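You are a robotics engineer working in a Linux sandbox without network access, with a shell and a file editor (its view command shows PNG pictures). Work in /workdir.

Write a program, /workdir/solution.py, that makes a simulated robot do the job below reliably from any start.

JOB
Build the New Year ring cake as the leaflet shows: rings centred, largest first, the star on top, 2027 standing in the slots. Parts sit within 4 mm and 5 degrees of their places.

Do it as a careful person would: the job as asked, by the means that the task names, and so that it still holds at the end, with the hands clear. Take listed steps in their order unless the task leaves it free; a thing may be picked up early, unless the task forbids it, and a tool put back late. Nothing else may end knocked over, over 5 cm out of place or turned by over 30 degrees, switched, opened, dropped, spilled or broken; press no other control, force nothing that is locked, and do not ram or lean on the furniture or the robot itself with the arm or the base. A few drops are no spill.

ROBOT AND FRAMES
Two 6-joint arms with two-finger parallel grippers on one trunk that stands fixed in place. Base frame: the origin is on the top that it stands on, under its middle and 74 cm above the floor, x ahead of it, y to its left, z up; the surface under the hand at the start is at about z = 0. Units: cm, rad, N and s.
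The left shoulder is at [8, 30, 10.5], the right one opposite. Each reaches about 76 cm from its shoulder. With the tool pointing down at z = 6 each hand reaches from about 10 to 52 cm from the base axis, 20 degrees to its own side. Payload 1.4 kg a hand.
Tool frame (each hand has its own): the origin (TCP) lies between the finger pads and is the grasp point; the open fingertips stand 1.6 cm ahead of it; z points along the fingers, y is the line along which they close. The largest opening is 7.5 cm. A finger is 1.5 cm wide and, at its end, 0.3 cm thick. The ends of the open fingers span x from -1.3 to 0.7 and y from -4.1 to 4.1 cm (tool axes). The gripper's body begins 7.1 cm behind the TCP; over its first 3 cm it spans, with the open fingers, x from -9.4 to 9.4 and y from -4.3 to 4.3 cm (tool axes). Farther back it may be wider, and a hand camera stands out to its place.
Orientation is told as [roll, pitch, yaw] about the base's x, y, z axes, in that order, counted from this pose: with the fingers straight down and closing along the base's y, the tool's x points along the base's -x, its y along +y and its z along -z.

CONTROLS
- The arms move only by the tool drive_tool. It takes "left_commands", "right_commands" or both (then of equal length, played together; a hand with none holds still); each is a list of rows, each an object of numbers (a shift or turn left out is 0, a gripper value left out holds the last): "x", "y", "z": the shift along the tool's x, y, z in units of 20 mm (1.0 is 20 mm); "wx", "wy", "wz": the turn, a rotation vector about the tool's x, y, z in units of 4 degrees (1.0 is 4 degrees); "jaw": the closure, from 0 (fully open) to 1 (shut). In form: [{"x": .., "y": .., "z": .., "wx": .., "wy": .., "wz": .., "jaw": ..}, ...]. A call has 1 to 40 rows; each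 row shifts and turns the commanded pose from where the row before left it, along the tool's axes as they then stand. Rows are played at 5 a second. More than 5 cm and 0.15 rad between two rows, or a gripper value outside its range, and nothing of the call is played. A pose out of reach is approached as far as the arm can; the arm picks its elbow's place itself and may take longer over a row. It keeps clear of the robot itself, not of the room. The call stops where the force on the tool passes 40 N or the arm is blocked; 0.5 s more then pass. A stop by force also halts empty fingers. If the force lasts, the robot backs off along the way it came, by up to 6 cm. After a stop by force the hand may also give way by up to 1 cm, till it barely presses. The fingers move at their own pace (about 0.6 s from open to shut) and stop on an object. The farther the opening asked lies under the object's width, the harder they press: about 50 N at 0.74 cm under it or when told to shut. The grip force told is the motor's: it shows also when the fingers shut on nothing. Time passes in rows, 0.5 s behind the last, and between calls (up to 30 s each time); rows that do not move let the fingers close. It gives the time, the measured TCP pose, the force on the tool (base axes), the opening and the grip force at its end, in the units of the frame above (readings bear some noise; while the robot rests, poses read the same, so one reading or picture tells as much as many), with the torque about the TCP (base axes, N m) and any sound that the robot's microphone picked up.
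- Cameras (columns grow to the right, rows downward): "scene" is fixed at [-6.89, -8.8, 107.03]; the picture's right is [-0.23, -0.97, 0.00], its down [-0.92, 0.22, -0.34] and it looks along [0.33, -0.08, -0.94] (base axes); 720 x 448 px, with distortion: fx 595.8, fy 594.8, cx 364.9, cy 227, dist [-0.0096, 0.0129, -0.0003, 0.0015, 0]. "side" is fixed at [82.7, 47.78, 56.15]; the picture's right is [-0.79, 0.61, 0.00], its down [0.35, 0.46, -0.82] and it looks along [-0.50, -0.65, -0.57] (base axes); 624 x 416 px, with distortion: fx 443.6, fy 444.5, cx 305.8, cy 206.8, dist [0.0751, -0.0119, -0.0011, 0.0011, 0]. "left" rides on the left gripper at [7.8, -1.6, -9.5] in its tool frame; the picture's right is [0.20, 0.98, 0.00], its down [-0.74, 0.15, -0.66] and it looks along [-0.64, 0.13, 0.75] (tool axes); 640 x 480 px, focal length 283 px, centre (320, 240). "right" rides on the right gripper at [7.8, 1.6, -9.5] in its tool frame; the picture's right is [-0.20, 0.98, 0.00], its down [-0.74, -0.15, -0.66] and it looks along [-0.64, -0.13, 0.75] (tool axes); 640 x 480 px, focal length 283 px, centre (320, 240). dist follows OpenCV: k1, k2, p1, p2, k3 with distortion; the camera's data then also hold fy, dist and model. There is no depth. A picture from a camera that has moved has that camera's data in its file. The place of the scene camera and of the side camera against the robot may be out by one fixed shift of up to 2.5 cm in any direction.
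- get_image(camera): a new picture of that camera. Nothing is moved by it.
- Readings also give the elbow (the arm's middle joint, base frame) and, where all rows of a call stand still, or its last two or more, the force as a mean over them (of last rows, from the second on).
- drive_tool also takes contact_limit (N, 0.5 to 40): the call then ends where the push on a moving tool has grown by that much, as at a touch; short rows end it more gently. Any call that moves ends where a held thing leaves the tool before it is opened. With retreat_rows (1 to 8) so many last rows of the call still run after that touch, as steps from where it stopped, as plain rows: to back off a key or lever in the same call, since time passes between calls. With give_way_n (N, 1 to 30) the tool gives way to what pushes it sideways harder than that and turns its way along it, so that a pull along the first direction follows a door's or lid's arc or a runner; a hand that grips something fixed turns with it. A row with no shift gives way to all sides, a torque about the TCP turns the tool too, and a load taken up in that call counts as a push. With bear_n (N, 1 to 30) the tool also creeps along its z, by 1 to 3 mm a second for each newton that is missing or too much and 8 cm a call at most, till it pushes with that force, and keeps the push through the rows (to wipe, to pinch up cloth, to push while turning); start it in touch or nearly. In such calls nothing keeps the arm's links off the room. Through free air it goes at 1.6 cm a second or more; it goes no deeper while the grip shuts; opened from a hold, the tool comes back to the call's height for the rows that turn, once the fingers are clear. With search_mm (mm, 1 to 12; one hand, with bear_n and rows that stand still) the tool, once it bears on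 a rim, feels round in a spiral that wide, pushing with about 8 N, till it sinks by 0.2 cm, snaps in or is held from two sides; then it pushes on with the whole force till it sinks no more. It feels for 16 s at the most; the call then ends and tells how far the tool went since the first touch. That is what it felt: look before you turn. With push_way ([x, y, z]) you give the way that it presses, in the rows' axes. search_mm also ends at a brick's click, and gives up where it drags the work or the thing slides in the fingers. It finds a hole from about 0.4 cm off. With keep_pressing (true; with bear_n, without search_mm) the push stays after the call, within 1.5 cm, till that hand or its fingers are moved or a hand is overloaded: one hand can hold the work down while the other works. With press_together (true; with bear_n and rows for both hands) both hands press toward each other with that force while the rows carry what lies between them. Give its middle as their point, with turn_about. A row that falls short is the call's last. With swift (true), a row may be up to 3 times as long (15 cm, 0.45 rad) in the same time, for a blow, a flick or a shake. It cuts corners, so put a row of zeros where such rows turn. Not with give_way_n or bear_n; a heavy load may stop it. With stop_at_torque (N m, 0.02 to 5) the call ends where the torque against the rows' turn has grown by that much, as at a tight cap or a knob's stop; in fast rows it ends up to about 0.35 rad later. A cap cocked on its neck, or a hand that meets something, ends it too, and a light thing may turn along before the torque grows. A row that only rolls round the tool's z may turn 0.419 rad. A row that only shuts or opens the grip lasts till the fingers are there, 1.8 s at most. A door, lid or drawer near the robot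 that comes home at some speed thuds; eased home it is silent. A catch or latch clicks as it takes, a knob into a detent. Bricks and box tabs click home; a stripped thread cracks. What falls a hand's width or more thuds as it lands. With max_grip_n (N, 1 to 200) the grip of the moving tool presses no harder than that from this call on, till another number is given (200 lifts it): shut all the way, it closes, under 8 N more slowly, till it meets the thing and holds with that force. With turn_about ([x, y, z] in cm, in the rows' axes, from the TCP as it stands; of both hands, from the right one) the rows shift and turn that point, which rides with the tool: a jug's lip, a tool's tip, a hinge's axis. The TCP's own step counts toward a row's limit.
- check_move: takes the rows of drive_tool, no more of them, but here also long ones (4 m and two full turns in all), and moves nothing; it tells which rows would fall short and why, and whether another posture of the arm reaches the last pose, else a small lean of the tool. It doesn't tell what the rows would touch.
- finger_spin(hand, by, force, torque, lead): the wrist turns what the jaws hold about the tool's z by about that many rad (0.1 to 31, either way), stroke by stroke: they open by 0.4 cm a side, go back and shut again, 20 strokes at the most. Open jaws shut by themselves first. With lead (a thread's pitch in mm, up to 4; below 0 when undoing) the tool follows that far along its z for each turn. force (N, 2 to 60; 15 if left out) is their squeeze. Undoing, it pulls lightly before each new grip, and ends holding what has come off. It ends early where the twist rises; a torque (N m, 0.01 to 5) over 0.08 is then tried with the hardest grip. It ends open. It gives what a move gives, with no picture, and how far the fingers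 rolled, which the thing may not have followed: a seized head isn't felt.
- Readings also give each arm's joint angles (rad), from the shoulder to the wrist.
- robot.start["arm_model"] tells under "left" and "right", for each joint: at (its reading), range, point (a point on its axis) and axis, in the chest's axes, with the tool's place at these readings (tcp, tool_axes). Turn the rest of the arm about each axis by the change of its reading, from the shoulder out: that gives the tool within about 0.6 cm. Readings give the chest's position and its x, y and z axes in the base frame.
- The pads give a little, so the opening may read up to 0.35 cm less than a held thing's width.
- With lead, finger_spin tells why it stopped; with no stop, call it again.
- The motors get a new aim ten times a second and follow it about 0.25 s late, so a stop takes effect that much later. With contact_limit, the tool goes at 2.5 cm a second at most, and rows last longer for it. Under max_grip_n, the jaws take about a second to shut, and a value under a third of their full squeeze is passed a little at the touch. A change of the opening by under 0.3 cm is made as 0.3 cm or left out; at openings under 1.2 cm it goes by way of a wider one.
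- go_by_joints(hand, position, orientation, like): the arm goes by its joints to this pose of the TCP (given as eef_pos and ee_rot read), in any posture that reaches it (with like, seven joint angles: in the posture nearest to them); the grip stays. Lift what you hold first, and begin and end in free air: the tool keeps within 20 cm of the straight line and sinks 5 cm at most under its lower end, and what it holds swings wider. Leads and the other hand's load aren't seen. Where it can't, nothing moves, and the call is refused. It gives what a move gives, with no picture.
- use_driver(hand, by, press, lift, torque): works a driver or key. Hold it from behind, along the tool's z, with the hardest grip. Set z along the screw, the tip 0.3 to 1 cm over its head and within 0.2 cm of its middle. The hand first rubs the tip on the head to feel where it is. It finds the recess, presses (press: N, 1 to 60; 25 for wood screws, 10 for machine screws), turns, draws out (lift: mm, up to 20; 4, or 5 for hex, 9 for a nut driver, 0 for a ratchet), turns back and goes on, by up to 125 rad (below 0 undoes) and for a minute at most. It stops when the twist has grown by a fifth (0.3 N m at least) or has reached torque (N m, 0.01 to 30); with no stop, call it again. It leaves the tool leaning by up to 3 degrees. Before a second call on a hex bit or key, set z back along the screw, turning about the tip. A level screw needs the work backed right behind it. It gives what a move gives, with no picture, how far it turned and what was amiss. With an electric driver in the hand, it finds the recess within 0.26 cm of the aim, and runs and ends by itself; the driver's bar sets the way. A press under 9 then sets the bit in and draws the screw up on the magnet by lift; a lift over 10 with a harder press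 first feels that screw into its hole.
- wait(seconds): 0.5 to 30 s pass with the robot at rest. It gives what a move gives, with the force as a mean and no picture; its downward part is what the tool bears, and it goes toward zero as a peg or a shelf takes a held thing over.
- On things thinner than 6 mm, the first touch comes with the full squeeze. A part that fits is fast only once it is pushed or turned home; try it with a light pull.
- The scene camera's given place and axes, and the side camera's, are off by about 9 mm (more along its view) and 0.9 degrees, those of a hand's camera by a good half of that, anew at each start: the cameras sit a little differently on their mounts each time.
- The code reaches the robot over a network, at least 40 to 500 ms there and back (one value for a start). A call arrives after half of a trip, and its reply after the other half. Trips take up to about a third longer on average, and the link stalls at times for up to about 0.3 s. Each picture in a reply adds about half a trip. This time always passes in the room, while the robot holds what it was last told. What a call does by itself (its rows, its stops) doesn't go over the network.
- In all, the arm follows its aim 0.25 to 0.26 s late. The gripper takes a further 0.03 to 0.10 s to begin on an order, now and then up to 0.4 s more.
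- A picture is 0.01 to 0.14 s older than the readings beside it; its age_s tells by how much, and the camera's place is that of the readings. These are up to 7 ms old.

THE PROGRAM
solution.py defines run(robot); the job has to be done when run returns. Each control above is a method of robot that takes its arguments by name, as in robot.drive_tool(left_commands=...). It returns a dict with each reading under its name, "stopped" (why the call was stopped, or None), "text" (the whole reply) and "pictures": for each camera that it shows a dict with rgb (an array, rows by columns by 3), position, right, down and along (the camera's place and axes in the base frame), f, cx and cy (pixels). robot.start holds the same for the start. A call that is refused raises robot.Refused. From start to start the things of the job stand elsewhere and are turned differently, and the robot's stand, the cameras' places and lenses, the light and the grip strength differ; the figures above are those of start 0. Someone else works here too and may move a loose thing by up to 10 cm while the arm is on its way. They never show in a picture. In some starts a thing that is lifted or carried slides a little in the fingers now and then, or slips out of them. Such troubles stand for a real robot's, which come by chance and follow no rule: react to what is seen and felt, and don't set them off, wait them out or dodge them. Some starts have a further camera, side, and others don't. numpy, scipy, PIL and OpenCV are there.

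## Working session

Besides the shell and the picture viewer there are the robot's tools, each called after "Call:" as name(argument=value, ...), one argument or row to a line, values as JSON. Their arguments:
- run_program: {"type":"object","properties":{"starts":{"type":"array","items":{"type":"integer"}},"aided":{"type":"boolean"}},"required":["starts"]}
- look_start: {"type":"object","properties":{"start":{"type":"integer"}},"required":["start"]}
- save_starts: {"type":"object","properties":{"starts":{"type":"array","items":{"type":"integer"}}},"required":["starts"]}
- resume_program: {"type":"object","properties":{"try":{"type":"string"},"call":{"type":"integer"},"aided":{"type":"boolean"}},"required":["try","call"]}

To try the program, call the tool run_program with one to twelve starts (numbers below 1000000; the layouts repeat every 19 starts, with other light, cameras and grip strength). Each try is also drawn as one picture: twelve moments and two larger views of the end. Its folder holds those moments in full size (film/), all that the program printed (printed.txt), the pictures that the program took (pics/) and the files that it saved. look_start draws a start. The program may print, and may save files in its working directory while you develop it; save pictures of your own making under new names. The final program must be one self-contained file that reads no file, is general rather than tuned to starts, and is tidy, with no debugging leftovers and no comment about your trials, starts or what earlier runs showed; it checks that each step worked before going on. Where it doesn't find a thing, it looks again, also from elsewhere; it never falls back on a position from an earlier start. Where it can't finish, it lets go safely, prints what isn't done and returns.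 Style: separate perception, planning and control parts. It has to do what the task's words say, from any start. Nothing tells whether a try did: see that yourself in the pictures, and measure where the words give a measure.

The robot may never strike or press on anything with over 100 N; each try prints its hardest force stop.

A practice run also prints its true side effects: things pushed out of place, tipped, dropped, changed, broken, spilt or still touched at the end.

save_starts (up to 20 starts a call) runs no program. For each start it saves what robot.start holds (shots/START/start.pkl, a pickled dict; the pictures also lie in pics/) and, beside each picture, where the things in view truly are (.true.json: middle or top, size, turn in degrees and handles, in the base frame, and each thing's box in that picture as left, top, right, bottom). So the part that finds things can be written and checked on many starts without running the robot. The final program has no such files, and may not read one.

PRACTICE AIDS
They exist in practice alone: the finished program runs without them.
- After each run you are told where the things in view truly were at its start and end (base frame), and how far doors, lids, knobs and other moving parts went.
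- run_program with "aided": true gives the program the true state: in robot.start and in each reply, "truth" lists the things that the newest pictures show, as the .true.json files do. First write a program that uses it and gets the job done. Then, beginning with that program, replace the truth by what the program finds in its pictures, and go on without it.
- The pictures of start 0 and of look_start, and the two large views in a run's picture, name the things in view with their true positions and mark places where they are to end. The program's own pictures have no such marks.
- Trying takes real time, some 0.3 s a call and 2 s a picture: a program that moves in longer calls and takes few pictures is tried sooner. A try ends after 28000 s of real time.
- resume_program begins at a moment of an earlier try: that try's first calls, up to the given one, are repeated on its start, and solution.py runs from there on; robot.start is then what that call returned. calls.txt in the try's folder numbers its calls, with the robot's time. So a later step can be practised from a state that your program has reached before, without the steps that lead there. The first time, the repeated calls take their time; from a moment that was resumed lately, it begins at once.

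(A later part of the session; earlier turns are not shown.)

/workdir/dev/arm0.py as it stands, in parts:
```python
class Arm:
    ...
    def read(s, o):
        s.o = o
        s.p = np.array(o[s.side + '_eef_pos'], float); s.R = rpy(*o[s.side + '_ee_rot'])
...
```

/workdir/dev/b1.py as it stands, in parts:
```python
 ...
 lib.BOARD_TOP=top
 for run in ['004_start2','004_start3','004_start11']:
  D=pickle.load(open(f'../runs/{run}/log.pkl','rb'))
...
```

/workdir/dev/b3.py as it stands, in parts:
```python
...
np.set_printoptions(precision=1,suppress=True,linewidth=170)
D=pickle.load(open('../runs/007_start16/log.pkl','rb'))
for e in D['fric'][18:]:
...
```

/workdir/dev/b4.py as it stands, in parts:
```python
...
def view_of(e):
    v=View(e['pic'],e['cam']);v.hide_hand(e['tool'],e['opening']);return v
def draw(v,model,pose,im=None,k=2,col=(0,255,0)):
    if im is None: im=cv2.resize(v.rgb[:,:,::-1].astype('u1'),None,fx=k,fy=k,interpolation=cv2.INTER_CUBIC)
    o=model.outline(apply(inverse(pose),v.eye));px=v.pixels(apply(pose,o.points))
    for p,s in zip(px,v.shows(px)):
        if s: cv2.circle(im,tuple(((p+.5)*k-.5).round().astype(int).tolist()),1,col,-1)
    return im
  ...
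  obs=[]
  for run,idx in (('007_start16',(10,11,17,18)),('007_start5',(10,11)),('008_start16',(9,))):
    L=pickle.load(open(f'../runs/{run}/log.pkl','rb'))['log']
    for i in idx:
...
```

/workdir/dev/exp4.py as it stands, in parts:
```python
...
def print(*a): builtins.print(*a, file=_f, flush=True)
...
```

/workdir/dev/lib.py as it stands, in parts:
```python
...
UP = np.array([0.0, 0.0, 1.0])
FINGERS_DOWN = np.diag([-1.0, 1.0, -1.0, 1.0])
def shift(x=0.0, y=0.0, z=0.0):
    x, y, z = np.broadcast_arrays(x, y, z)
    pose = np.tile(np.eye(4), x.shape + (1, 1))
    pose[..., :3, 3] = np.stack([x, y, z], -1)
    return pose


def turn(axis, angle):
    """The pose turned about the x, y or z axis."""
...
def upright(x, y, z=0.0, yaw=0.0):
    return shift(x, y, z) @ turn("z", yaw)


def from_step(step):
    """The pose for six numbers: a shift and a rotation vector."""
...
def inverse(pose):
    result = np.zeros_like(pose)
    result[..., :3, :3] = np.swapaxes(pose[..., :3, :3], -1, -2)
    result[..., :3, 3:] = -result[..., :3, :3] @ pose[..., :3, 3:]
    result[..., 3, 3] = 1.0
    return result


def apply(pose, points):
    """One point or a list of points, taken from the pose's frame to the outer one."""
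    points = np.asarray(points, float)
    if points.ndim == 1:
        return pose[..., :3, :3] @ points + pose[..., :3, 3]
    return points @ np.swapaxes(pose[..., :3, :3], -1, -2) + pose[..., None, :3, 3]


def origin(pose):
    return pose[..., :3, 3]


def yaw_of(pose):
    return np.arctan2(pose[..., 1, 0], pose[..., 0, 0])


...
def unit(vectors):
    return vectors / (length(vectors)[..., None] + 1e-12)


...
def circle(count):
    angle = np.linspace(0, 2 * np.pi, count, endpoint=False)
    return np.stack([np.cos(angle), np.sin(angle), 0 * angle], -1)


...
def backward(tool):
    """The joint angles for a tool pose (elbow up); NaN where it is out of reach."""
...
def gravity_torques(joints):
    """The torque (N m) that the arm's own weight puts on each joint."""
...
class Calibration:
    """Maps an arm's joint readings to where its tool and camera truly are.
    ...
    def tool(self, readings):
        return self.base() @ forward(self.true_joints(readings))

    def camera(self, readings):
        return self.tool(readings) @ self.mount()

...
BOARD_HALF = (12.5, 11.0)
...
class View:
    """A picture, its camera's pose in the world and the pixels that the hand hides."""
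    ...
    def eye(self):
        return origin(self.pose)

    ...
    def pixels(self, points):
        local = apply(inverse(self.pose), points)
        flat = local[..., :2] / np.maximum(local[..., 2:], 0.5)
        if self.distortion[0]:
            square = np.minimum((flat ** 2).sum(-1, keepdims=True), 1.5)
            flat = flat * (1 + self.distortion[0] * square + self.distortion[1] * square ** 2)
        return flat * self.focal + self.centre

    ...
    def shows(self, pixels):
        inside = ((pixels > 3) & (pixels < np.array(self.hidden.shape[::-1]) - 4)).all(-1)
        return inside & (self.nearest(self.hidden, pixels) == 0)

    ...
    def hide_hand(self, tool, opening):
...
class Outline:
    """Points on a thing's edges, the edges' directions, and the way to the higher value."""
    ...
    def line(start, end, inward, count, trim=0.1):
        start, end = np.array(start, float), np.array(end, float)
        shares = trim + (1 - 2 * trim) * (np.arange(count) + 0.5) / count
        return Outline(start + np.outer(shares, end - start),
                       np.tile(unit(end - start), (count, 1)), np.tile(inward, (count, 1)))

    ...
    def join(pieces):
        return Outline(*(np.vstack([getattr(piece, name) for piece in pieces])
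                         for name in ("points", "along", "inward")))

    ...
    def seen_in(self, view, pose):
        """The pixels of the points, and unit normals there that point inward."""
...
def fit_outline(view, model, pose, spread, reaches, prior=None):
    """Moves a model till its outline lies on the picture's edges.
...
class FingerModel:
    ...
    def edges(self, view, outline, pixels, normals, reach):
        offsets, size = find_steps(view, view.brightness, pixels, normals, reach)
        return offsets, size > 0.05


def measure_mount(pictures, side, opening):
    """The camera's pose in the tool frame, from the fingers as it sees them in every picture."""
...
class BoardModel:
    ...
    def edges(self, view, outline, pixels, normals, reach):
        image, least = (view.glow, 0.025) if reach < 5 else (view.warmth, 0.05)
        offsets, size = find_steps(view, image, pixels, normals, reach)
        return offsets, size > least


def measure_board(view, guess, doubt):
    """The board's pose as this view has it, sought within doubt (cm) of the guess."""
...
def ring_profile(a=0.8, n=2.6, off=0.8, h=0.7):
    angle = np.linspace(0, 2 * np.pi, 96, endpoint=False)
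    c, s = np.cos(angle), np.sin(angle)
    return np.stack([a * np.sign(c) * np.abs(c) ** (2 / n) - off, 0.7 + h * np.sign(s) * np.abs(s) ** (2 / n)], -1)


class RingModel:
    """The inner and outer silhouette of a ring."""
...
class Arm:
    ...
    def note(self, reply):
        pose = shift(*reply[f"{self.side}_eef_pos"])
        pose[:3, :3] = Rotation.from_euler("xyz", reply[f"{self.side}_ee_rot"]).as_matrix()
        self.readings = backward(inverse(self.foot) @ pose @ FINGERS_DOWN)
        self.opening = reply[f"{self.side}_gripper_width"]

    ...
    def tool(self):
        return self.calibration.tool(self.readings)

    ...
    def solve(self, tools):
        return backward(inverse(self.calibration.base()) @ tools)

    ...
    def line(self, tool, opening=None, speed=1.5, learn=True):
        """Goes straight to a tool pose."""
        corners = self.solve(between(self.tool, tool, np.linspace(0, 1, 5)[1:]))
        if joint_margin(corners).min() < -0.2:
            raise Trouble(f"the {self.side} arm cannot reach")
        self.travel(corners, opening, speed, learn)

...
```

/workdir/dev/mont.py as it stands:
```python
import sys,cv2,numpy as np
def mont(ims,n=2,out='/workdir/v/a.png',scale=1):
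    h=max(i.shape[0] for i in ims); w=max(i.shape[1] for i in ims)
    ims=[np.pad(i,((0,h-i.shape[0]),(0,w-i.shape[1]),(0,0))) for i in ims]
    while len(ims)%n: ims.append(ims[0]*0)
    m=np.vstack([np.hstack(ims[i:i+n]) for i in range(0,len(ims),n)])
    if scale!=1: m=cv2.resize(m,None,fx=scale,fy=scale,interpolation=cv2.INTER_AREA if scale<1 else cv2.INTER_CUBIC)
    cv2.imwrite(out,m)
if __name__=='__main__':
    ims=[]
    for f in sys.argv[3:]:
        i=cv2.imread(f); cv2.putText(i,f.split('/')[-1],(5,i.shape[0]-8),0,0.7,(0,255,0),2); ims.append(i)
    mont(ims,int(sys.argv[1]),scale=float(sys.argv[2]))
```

View /workdir/v/a.png

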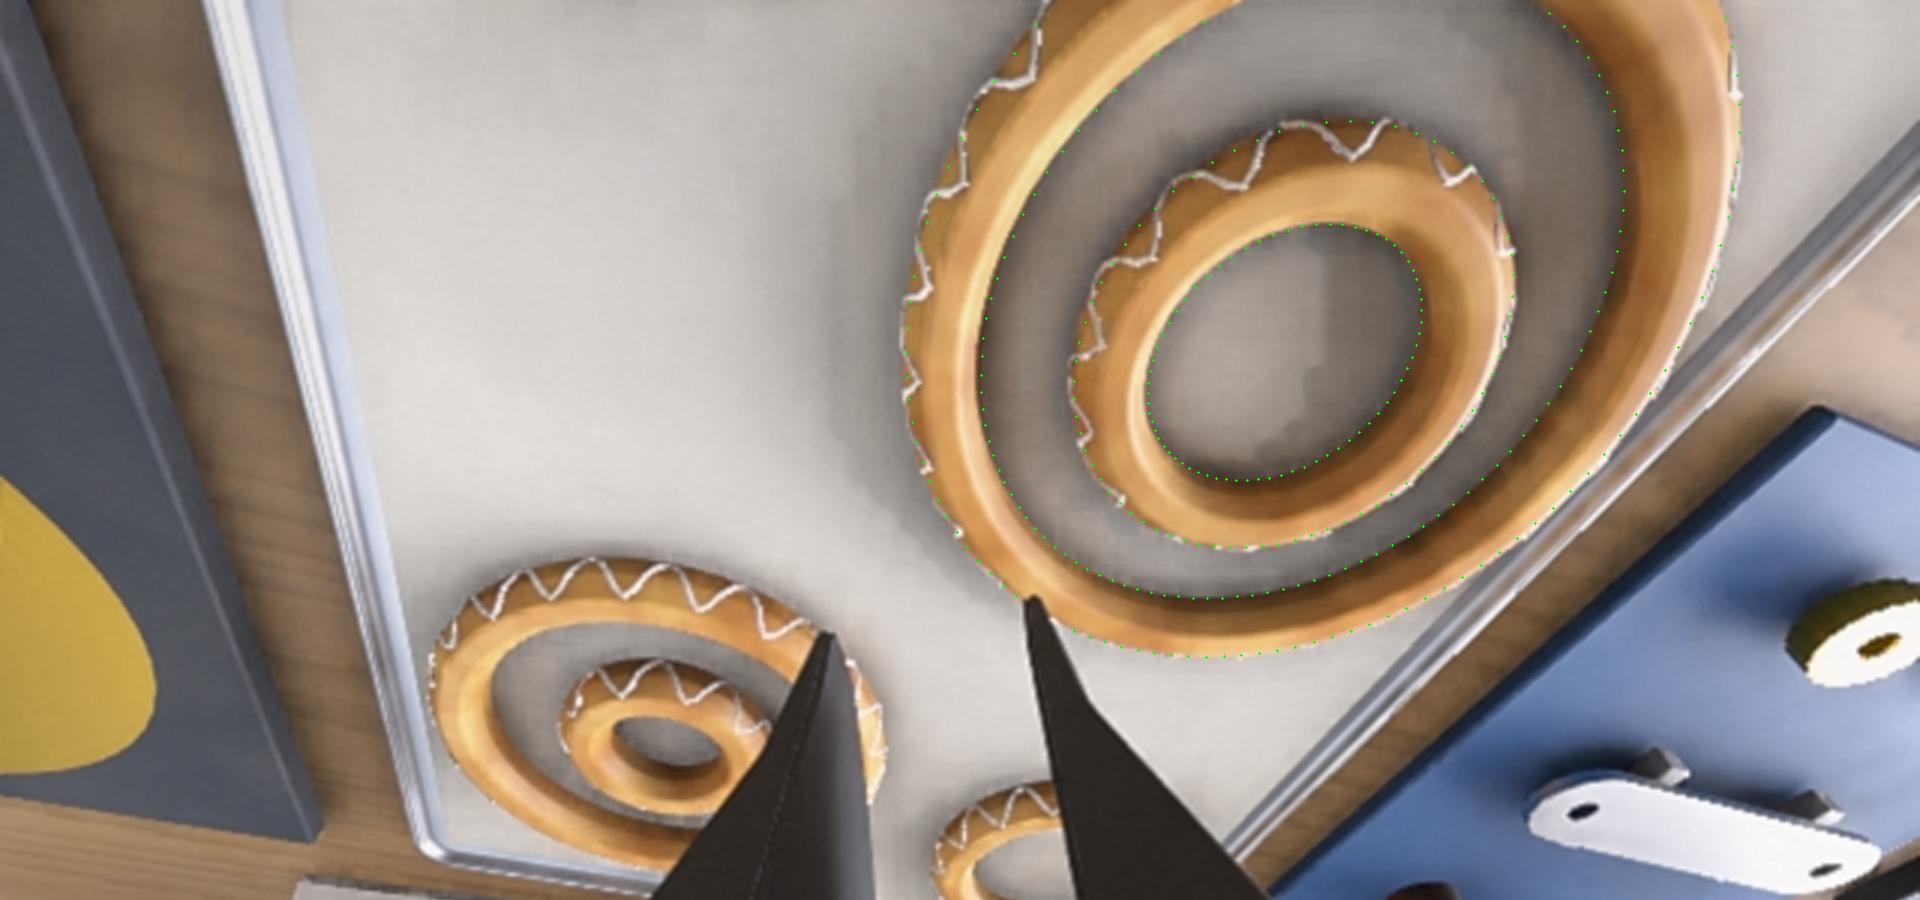

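```bash
cd /workdir/dev; cat > b5.py <<'EOF'
from b4 import *
import lib
from scipy.sparse import lil_matrix
def rd(o,s):
    T=shift(*o[s+'_eef_pos']);T[:3,:3]=Rotation.from_euler('xyz',o[s+'_ee_rot']).as_matrix()
    return backward(inverse(shift(6,30 if s=='left' else -30))@T@FINGERS_DOWN)
class BM(BoardModel):
    def __init__(s,g): s.g=g
    def outline(self, eye):
        R,A,zd,zt,it,ib=self.g
        radial = circle(120)
        pieces = [Outline(radial * R + (A, 0, zd),np.cross(UP, radial), -radial)]
        for outward in circle(4):
            middle = outward * (*BOARD_HALF, 0)
            half = np.cross(UP, outward) * (*BOARD_HALF, 0)
            if (eye - middle) @ outward < 0: middle = middle + zt * UP-it*outward
            else: middle=middle-ib*outward
            pieces.append(Outline.line(middle - half, middle + half, outward, 40, 0.03))
        return Outline.join(pieces)
g=np.array([8.7,2.5,1.,1.,0,0])
obs=[]
for run in ['004_start2','004_start3','004_start11']:
  D=pickle.load(open(f'../runs/{run}/log.pkl','rb'))
  B=[t for t in D['start']['truth'] if 'board' in t['name']][0]
  Tb=upright(*B['centre'][:2],0,np.radians(B['yaw']+90))
  for s in ('left','right'):
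    L=[e for e in D['log'] if e['side']==s and e['tag']!='jaw'][::3]
    M,sh=measure_mount([e['pic'] for e in L],s,7.5)
    c=Calibration(shift(6,30 if s=='left' else -30),M)
    for e in L:
        q=rd(e['read'],s);v=View(e['pic'],c.camera(q));v.hide_hand(c.tool(q),7.5)
        f=measure_board(v,Tb,7)
        if f.share>.7 and f.count>120: obs.append((v,f.pose))
for run in ('007_start16','007_start5'):
    D=pickle.load(open(f'../runs/{run}/log.pkl','rb'))
    for e in D['log']:
        if e['tag']=='cal':
            v=view_of(e);f=measure_board(v,shift(41.5,-21),7)
            if f.share>.7 and f.count>120: obs.append((v,f.pose))
print(len(obs))
for it in range(2):
    H=np.zeros((6,6));b=np.zeros(6);rs=[]
    for k,(v,P) in enumerate(obs):
        m=BM(g);P=fit_outline(v,m,P,[3]*3+[.1]*3,(3,2)).pose;obs[k]=(v,P);eye=apply(inverse(P),v.eye)
        o=m.outline(eye);px,n=o.seen_in(v,P);d,ok=m.edges(v,o,px,n,2);ok&=v.shows(px)
        f=lambda x:(v.pixels(apply(P@from_step(x[6:]),BM(g+x[:6]).outline(eye).points))*n).sum(1)
        J=np.array([(f(e*1e-5)-f(e*0))/1e-5 for e in np.eye(12)]).T;w=ok/(1+(d/.4)**2)
        A=J.T@(J*w[:,None]);r=J.T@(d*w);K=A[:6,6:]@np.linalg.inv(A[6:,6:]);H+=A[:6,:6]-K@A[6:,:6];b+=r[:6]-K@r[6:];rs.append(np.median(np.abs(d[ok])))
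    H+=np.diag([0,0,0,0,1,1e6]);g=g+np.linalg.solve(H,b);print(np.array2string(g,precision=3),np.array2string(np.sqrt(np.diag(np.linalg.inv(H)))*.3,precision=3),np.mean(rs))
ims=[]
for v,P in (obs[-3],obs[-12]): ims.append(draw(v,BM(g),P,k=3)[:900])
mont(ims,1)
EOF
python3 b5.py
```

```text
63
[8.692 2.502 0.955 0.883 0.011 0.   ] [0.002 0.002 0.007 0.007 0.003 0.   ] 0.19114888228830837
[8.69  2.502 0.949 0.868 0.012 0.   ] [0.002 0.001 0.007 0.007 0.002 0.   ] 0.0791186143363279
```

View /workdir/v/a.png

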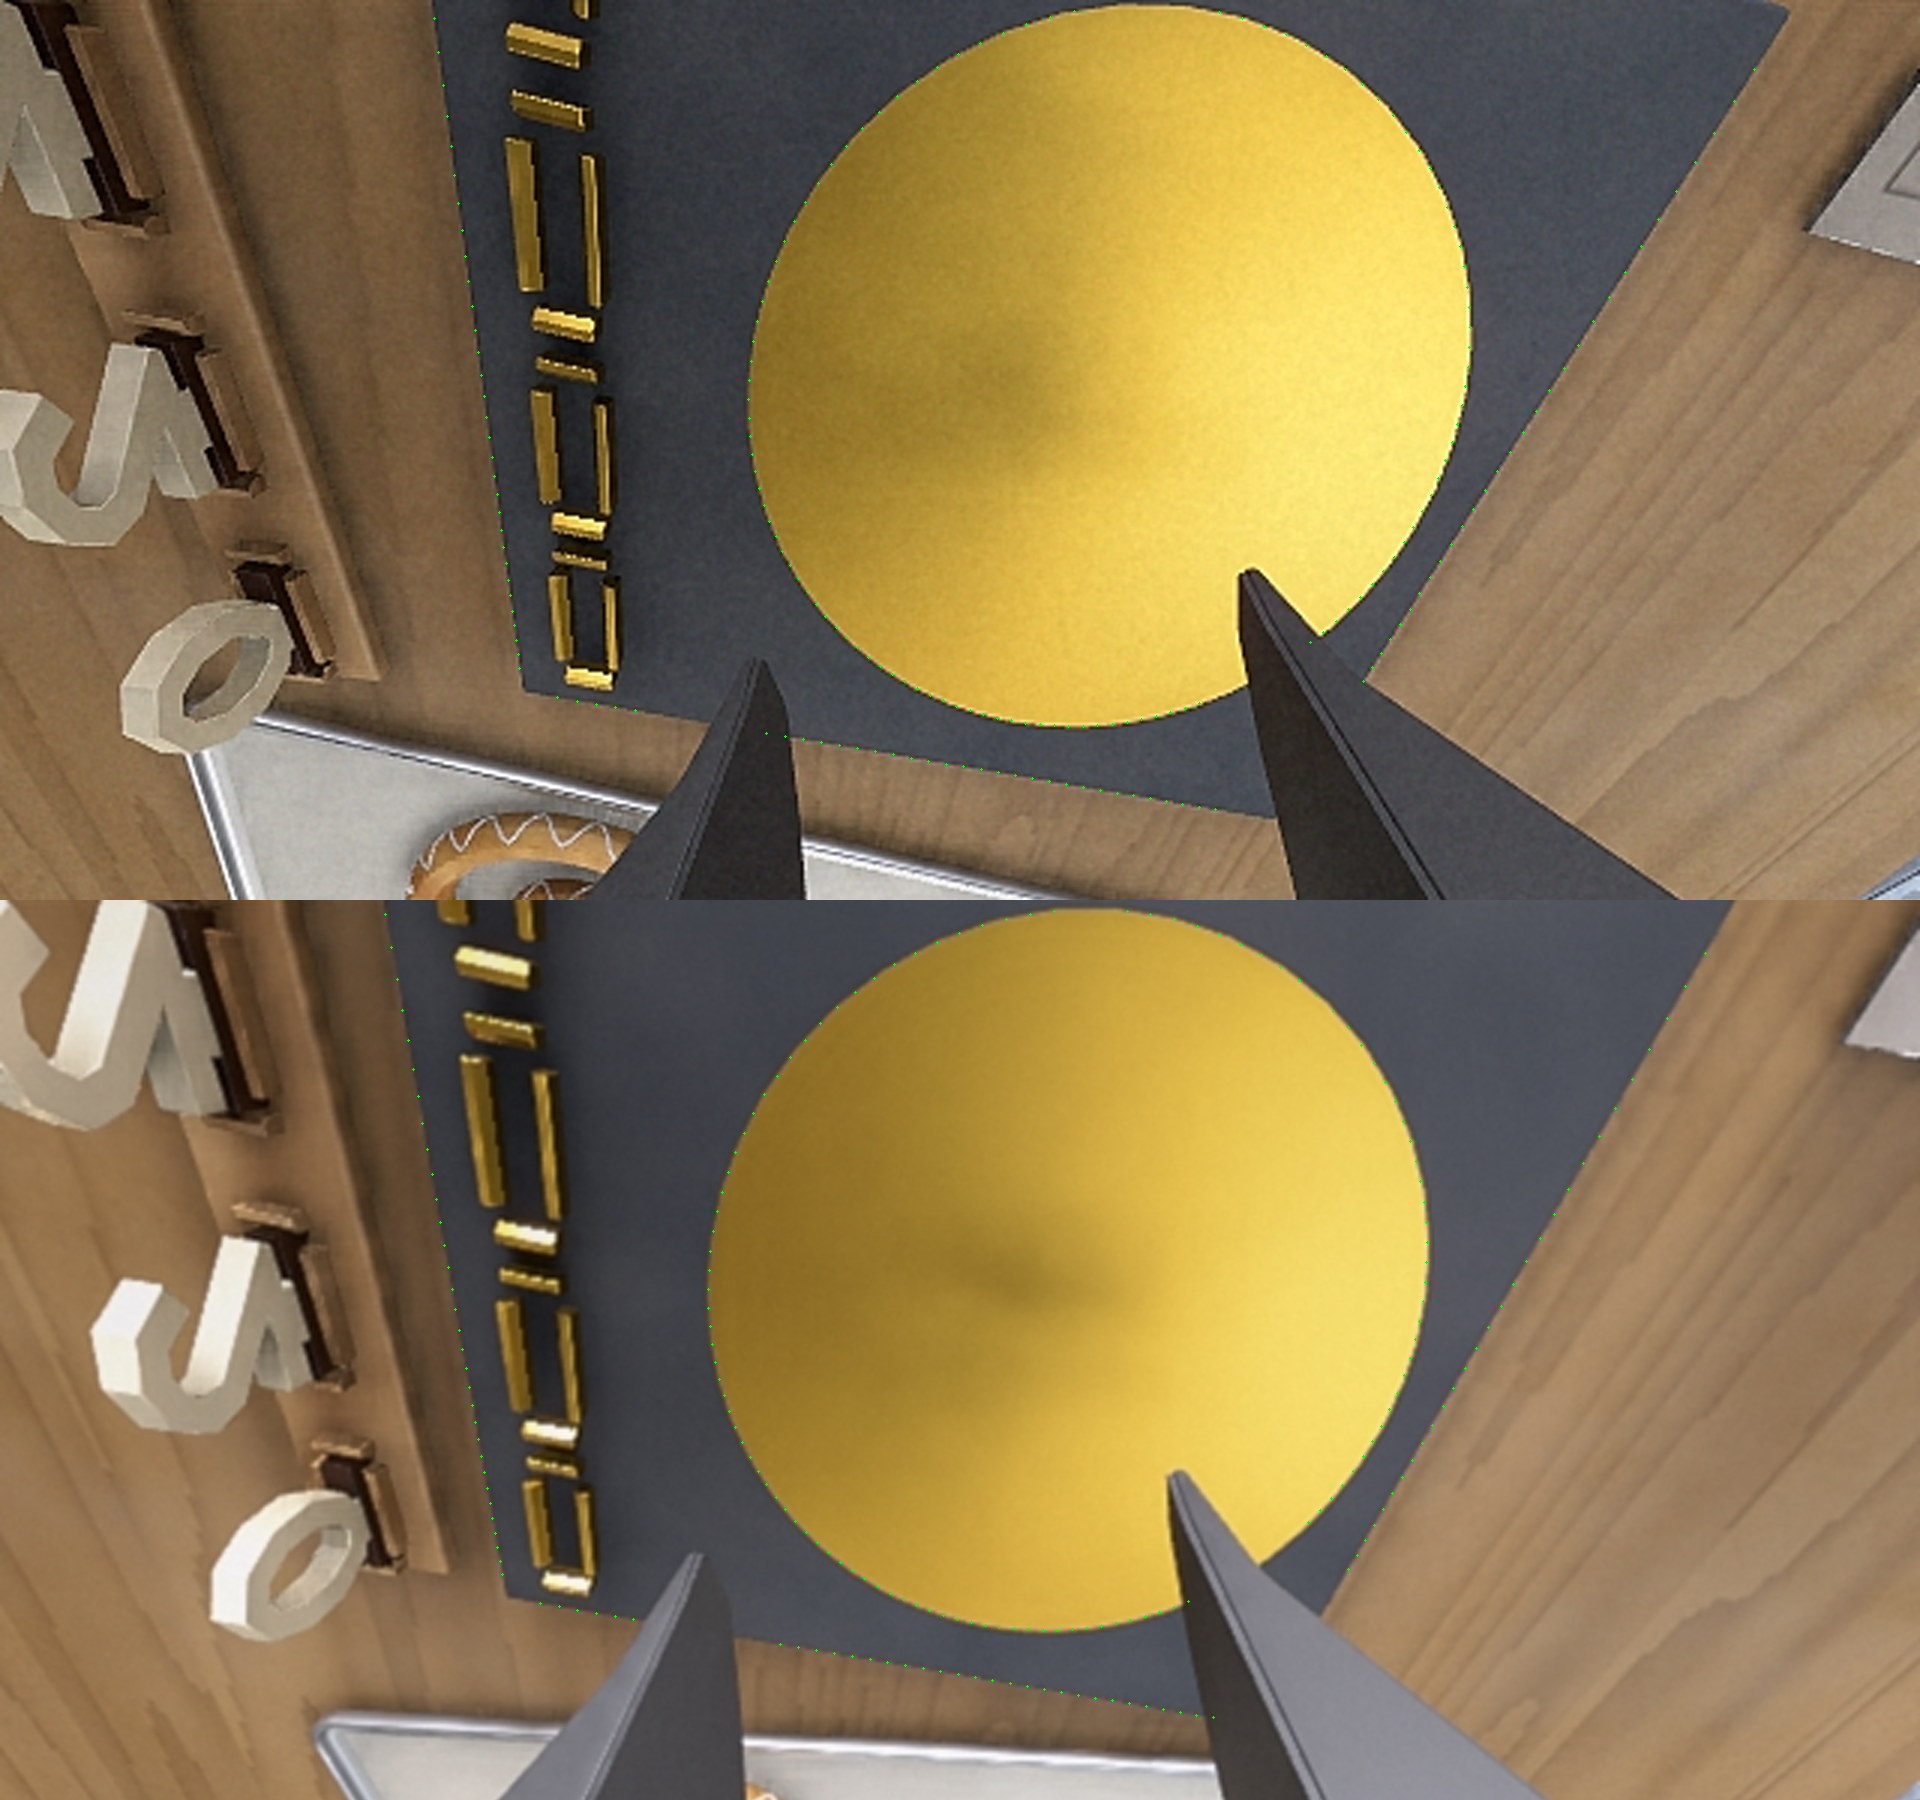

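```bash
cd /workdir/dev; cat > b6.py <<'EOF'
src=open('b5.py').read();exec(src[:src.index('g=np.array([8.7')])
g=np.array([8.69,2.5,.95,.87,.01,0])
L=pickle.load(open('../runs/007_start16/log.pkl','rb'))['log']
L8=pickle.load(open('../runs/008_start16/log.pkl','rb'))['log']
prof=ring_profile(.78,2.05,.77,.81)
def fitsq(v,r,P,axis,s0,Ls=(14,10,6,4,3,2)):
    # P: centre pose (y axis = squash axis)
    x=np.r_[np.zeros(5),s0,1];m=RingModel(r,prof)
    def A(x): return P@from_step(np.r_[x[:5],0])@np.diag([x[6],x[5],1,1])
    for Lr in Ls:
        o=m.outline(apply(np.linalg.inv(A(x)),v.eye));px,n=o.seen_in(v,A(x));d,ok=m.edges(v,o,px,n,Lr);ok&=v.shows(px);t=px+n*d[:,None]
        s=least_squares(lambda x:np.r_[((v.pixels(apply(A(x),o.points))-t)*n).sum(1)[ok],(x[6]-1)/.001,x[3:5]/.1],x,loss='cauchy',f_scale=max(.6,Lr/5),x_scale=[1,1,1,.1,.1,.1,.1]);x=s.x
    return A(x),x,(np.abs(s.fun)<1.2).mean(),ok.sum()
class M2(RingModel):
    def outline(s,eye): return RingModel.outline(s,s.eye)
ims=[]
for e,s0 in ((L[11],1),(L[12],1),(L[13],.95),(L[15],.9),(L[16],1),(L8[9],1),(L8[10],.88),(L8[11],1),(L8[13],1),(L8[15],1),(L8[16],.85),(L8[17],.9)):
    v=view_of(e);t=e['truth'][1];yaw=yaw_of(e['tool'])+np.pi
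    sg=np.sign((np.array(t['centre'])-origin(e['tool']))@upright(0,0,0,yaw)[:3,1])
    P=upright(*t['centre'][:2],t['centre'][2]-.7,yaw)@turn('x',-sg*np.radians(t['tilt']))@shift(0,-sg*7.2*(1-s0),0)
    best=max((fitsq(v,8,P@shift(0,-sg*7.2*(s0-s),0),1,s) for s in (s0,s0-.08)),key=lambda r:r[2]*r[3]);A,x,sh,n=best
    print(e['tag'],'w',e['opening'],'squash %.3f'%x[5],'share %.2f'%sh,n,'c',origin(A),'truth',t['centre'],t['tilt'],'tilt',np.degrees(np.arccos(unit(A[:3,2])[2])).round(1))
    m=M2(8,prof);m.eye=apply(np.linalg.inv(A),v.eye);ims.append(draw(v,m,A,k=1))
    if e is L[16] or e is L[15]:
        f=fit_outline(v,BM(g),shift(41.5,-21),[.5]*3+[.004]*3,(8,4,3,2));print('   board',origin(f.pose),f.count,'ring in board',origin(inverse(f.pose)@A))
mont([i[:300,160:] for i in ims],4)
EOF
python3 b6.py
```

```text
near w 3.04 squash 1.003 share 0.88 135 c [27.76 13.24  0.56] truth [28.0, 13.0, 1.1] 0 tilt 1.3
shut w 1.28 squash 0.921 share 0.93 131 c [28.4  12.87  0.81] truth [28.5, 13.2, 1.1] 0 tilt 1.4
lift w 1.28 squash 1.588 share 0.78 107 c [29.04 15.04 -1.76] truth [28.7, 12.8, 3.0] 15 tilt 39.0
put w 1.12 squash 0.819 share 0.76 79 c [ 44.91 -22.14   1.  ] truth [44.7, -21.0, 1.9] 0 tilt 3.0
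   board [ 41.26 -20.96   0.06] 75 ring in board [ 3.64 -1.19  0.94]
done w 3.02 squash 0.929 share 0.78 86 c [ 44.33 -21.91   2.25] truth [44.7, -21.0, 1.9] 0 tilt 10.6
   board [ 41.33 -21.02   0.17] 122 ring in board [ 2.99 -0.9   2.08]
before5 w 3.01 squash 1.019 share 0.91 137 c [27.69 13.46  0.53] truth [28.0, 13.0, 1.1] 0 tilt 2.3
lift5 w 1.09 squash 0.808 share 0.90 140 c [29.04 11.95  2.12] truth [28.5, 13.0, 2.5] 4 tilt 4.0
before6.5 w 3.01 squash 0.939 share 0.76 118 c [16.83 14.5   1.03] truth [16.8, 14.1, 1.5] 4 tilt 8.0
before8 w 2.99 squash 1.075 share 0.75 113 c [14.06 10.66  0.16] truth [14.5, 9.9, 1.5] 3 tilt 4.1
before12 w 2.94 squash 1.117 share 0.76 121 c [14.05 10.9  -0.15] truth [14.7, 9.9, 1.4] 2 tilt 6.4
lift12 w 1.04 squash 0.698 share 0.89 118 c [16.75  9.63  2.77] truth [15.3, 10.0, 2.9] 2 tilt 0.9
before20 w 2.94 squash 0.869 share 0.88 124 c [15.21 10.26  1.32] truth [14.6, 10.3, 1.4] 3 tilt 5.0
```

View /workdir/v/a.png

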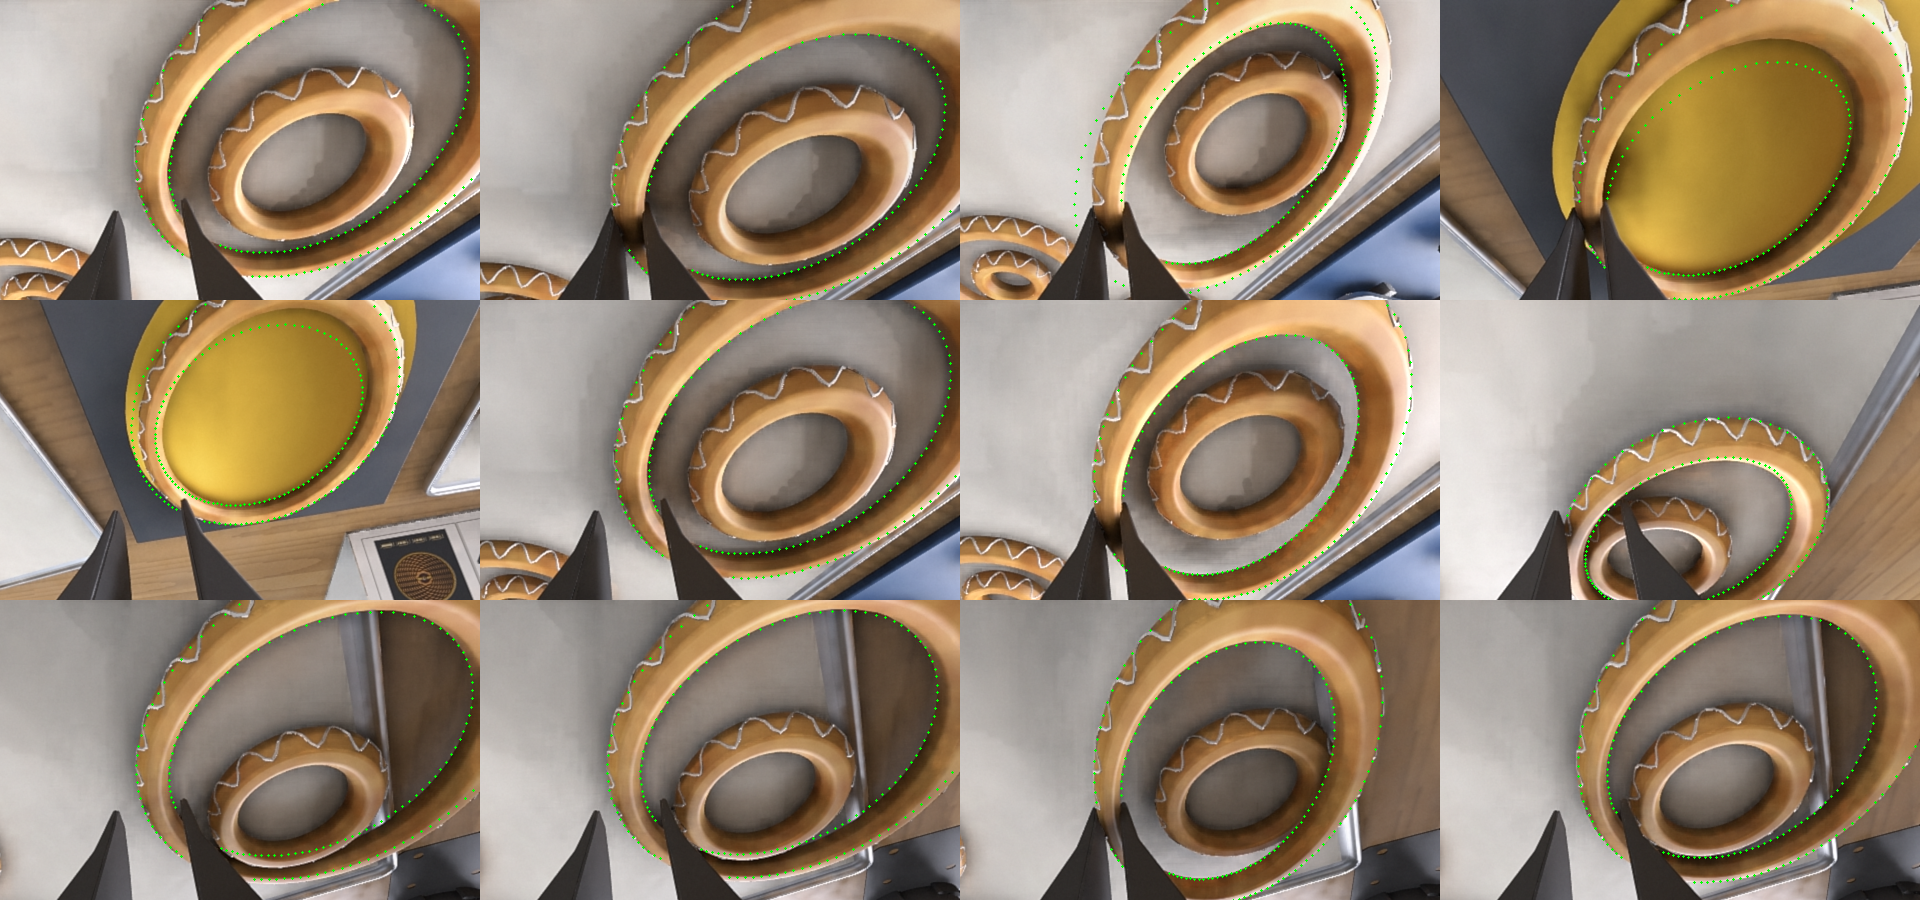

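```bash
cd /workdir/dev; cat > b7.py <<'EOF'
from lib import *
import pickle,sys,glob
from mont import mont
np.set_printoptions(precision=2,suppress=True,linewidth=170)
im=np.full((700,1800,3),255,'u1');cols=[(255,0,0),(0,150,0),(0,0,255),(0,160,200),(200,0,200),(0,0,0),(150,150,0),(100,100,255)]
for ri,run in enumerate(sys.argv[1:]):
    D=pickle.load(open(f'../runs/{run}/log.pkl','rb'));F=[e for e in D['fric'] if e['side']=='right' and len(e['want'])>=4]
    G=np.array([gravity_torques(e['q']) for e in F]);lag=np.array([e['aim']-e['q'] for e in F])*1000
    st=np.array([np.diff([e['q0'],*e['want']],axis=0)[-4:] for e in F])*1000
    for j in range(6):
        d=st[:,:,j].sum(1);ok=(np.abs(d)>20)&((st[:,:,j]*d[:,None]>0).all(1))
        for g,l,s in zip(G[ok,j],lag[ok,j],d[ok]):
            cv2.circle(im,(int(300*j+(20+g*22 if j in(1,) else 20+g*50 if j==2 else 150+g*[0,0,0,120,300,3000][j])),int(350-10*l)),4,cols[ri%8],-1 if s>0 else 1)
        cv2.line(im,(300*j,350),(300*j+290,350),(0,0,0))
        for y in range(-30,31,10): cv2.putText(im,str(y),(300*j,350-10*y),0,.4,(0,0,0))
mont([im],1)
EOF
python3 b7.py 007_start16 007_start5 008_start16
```

```text
(no output)
```

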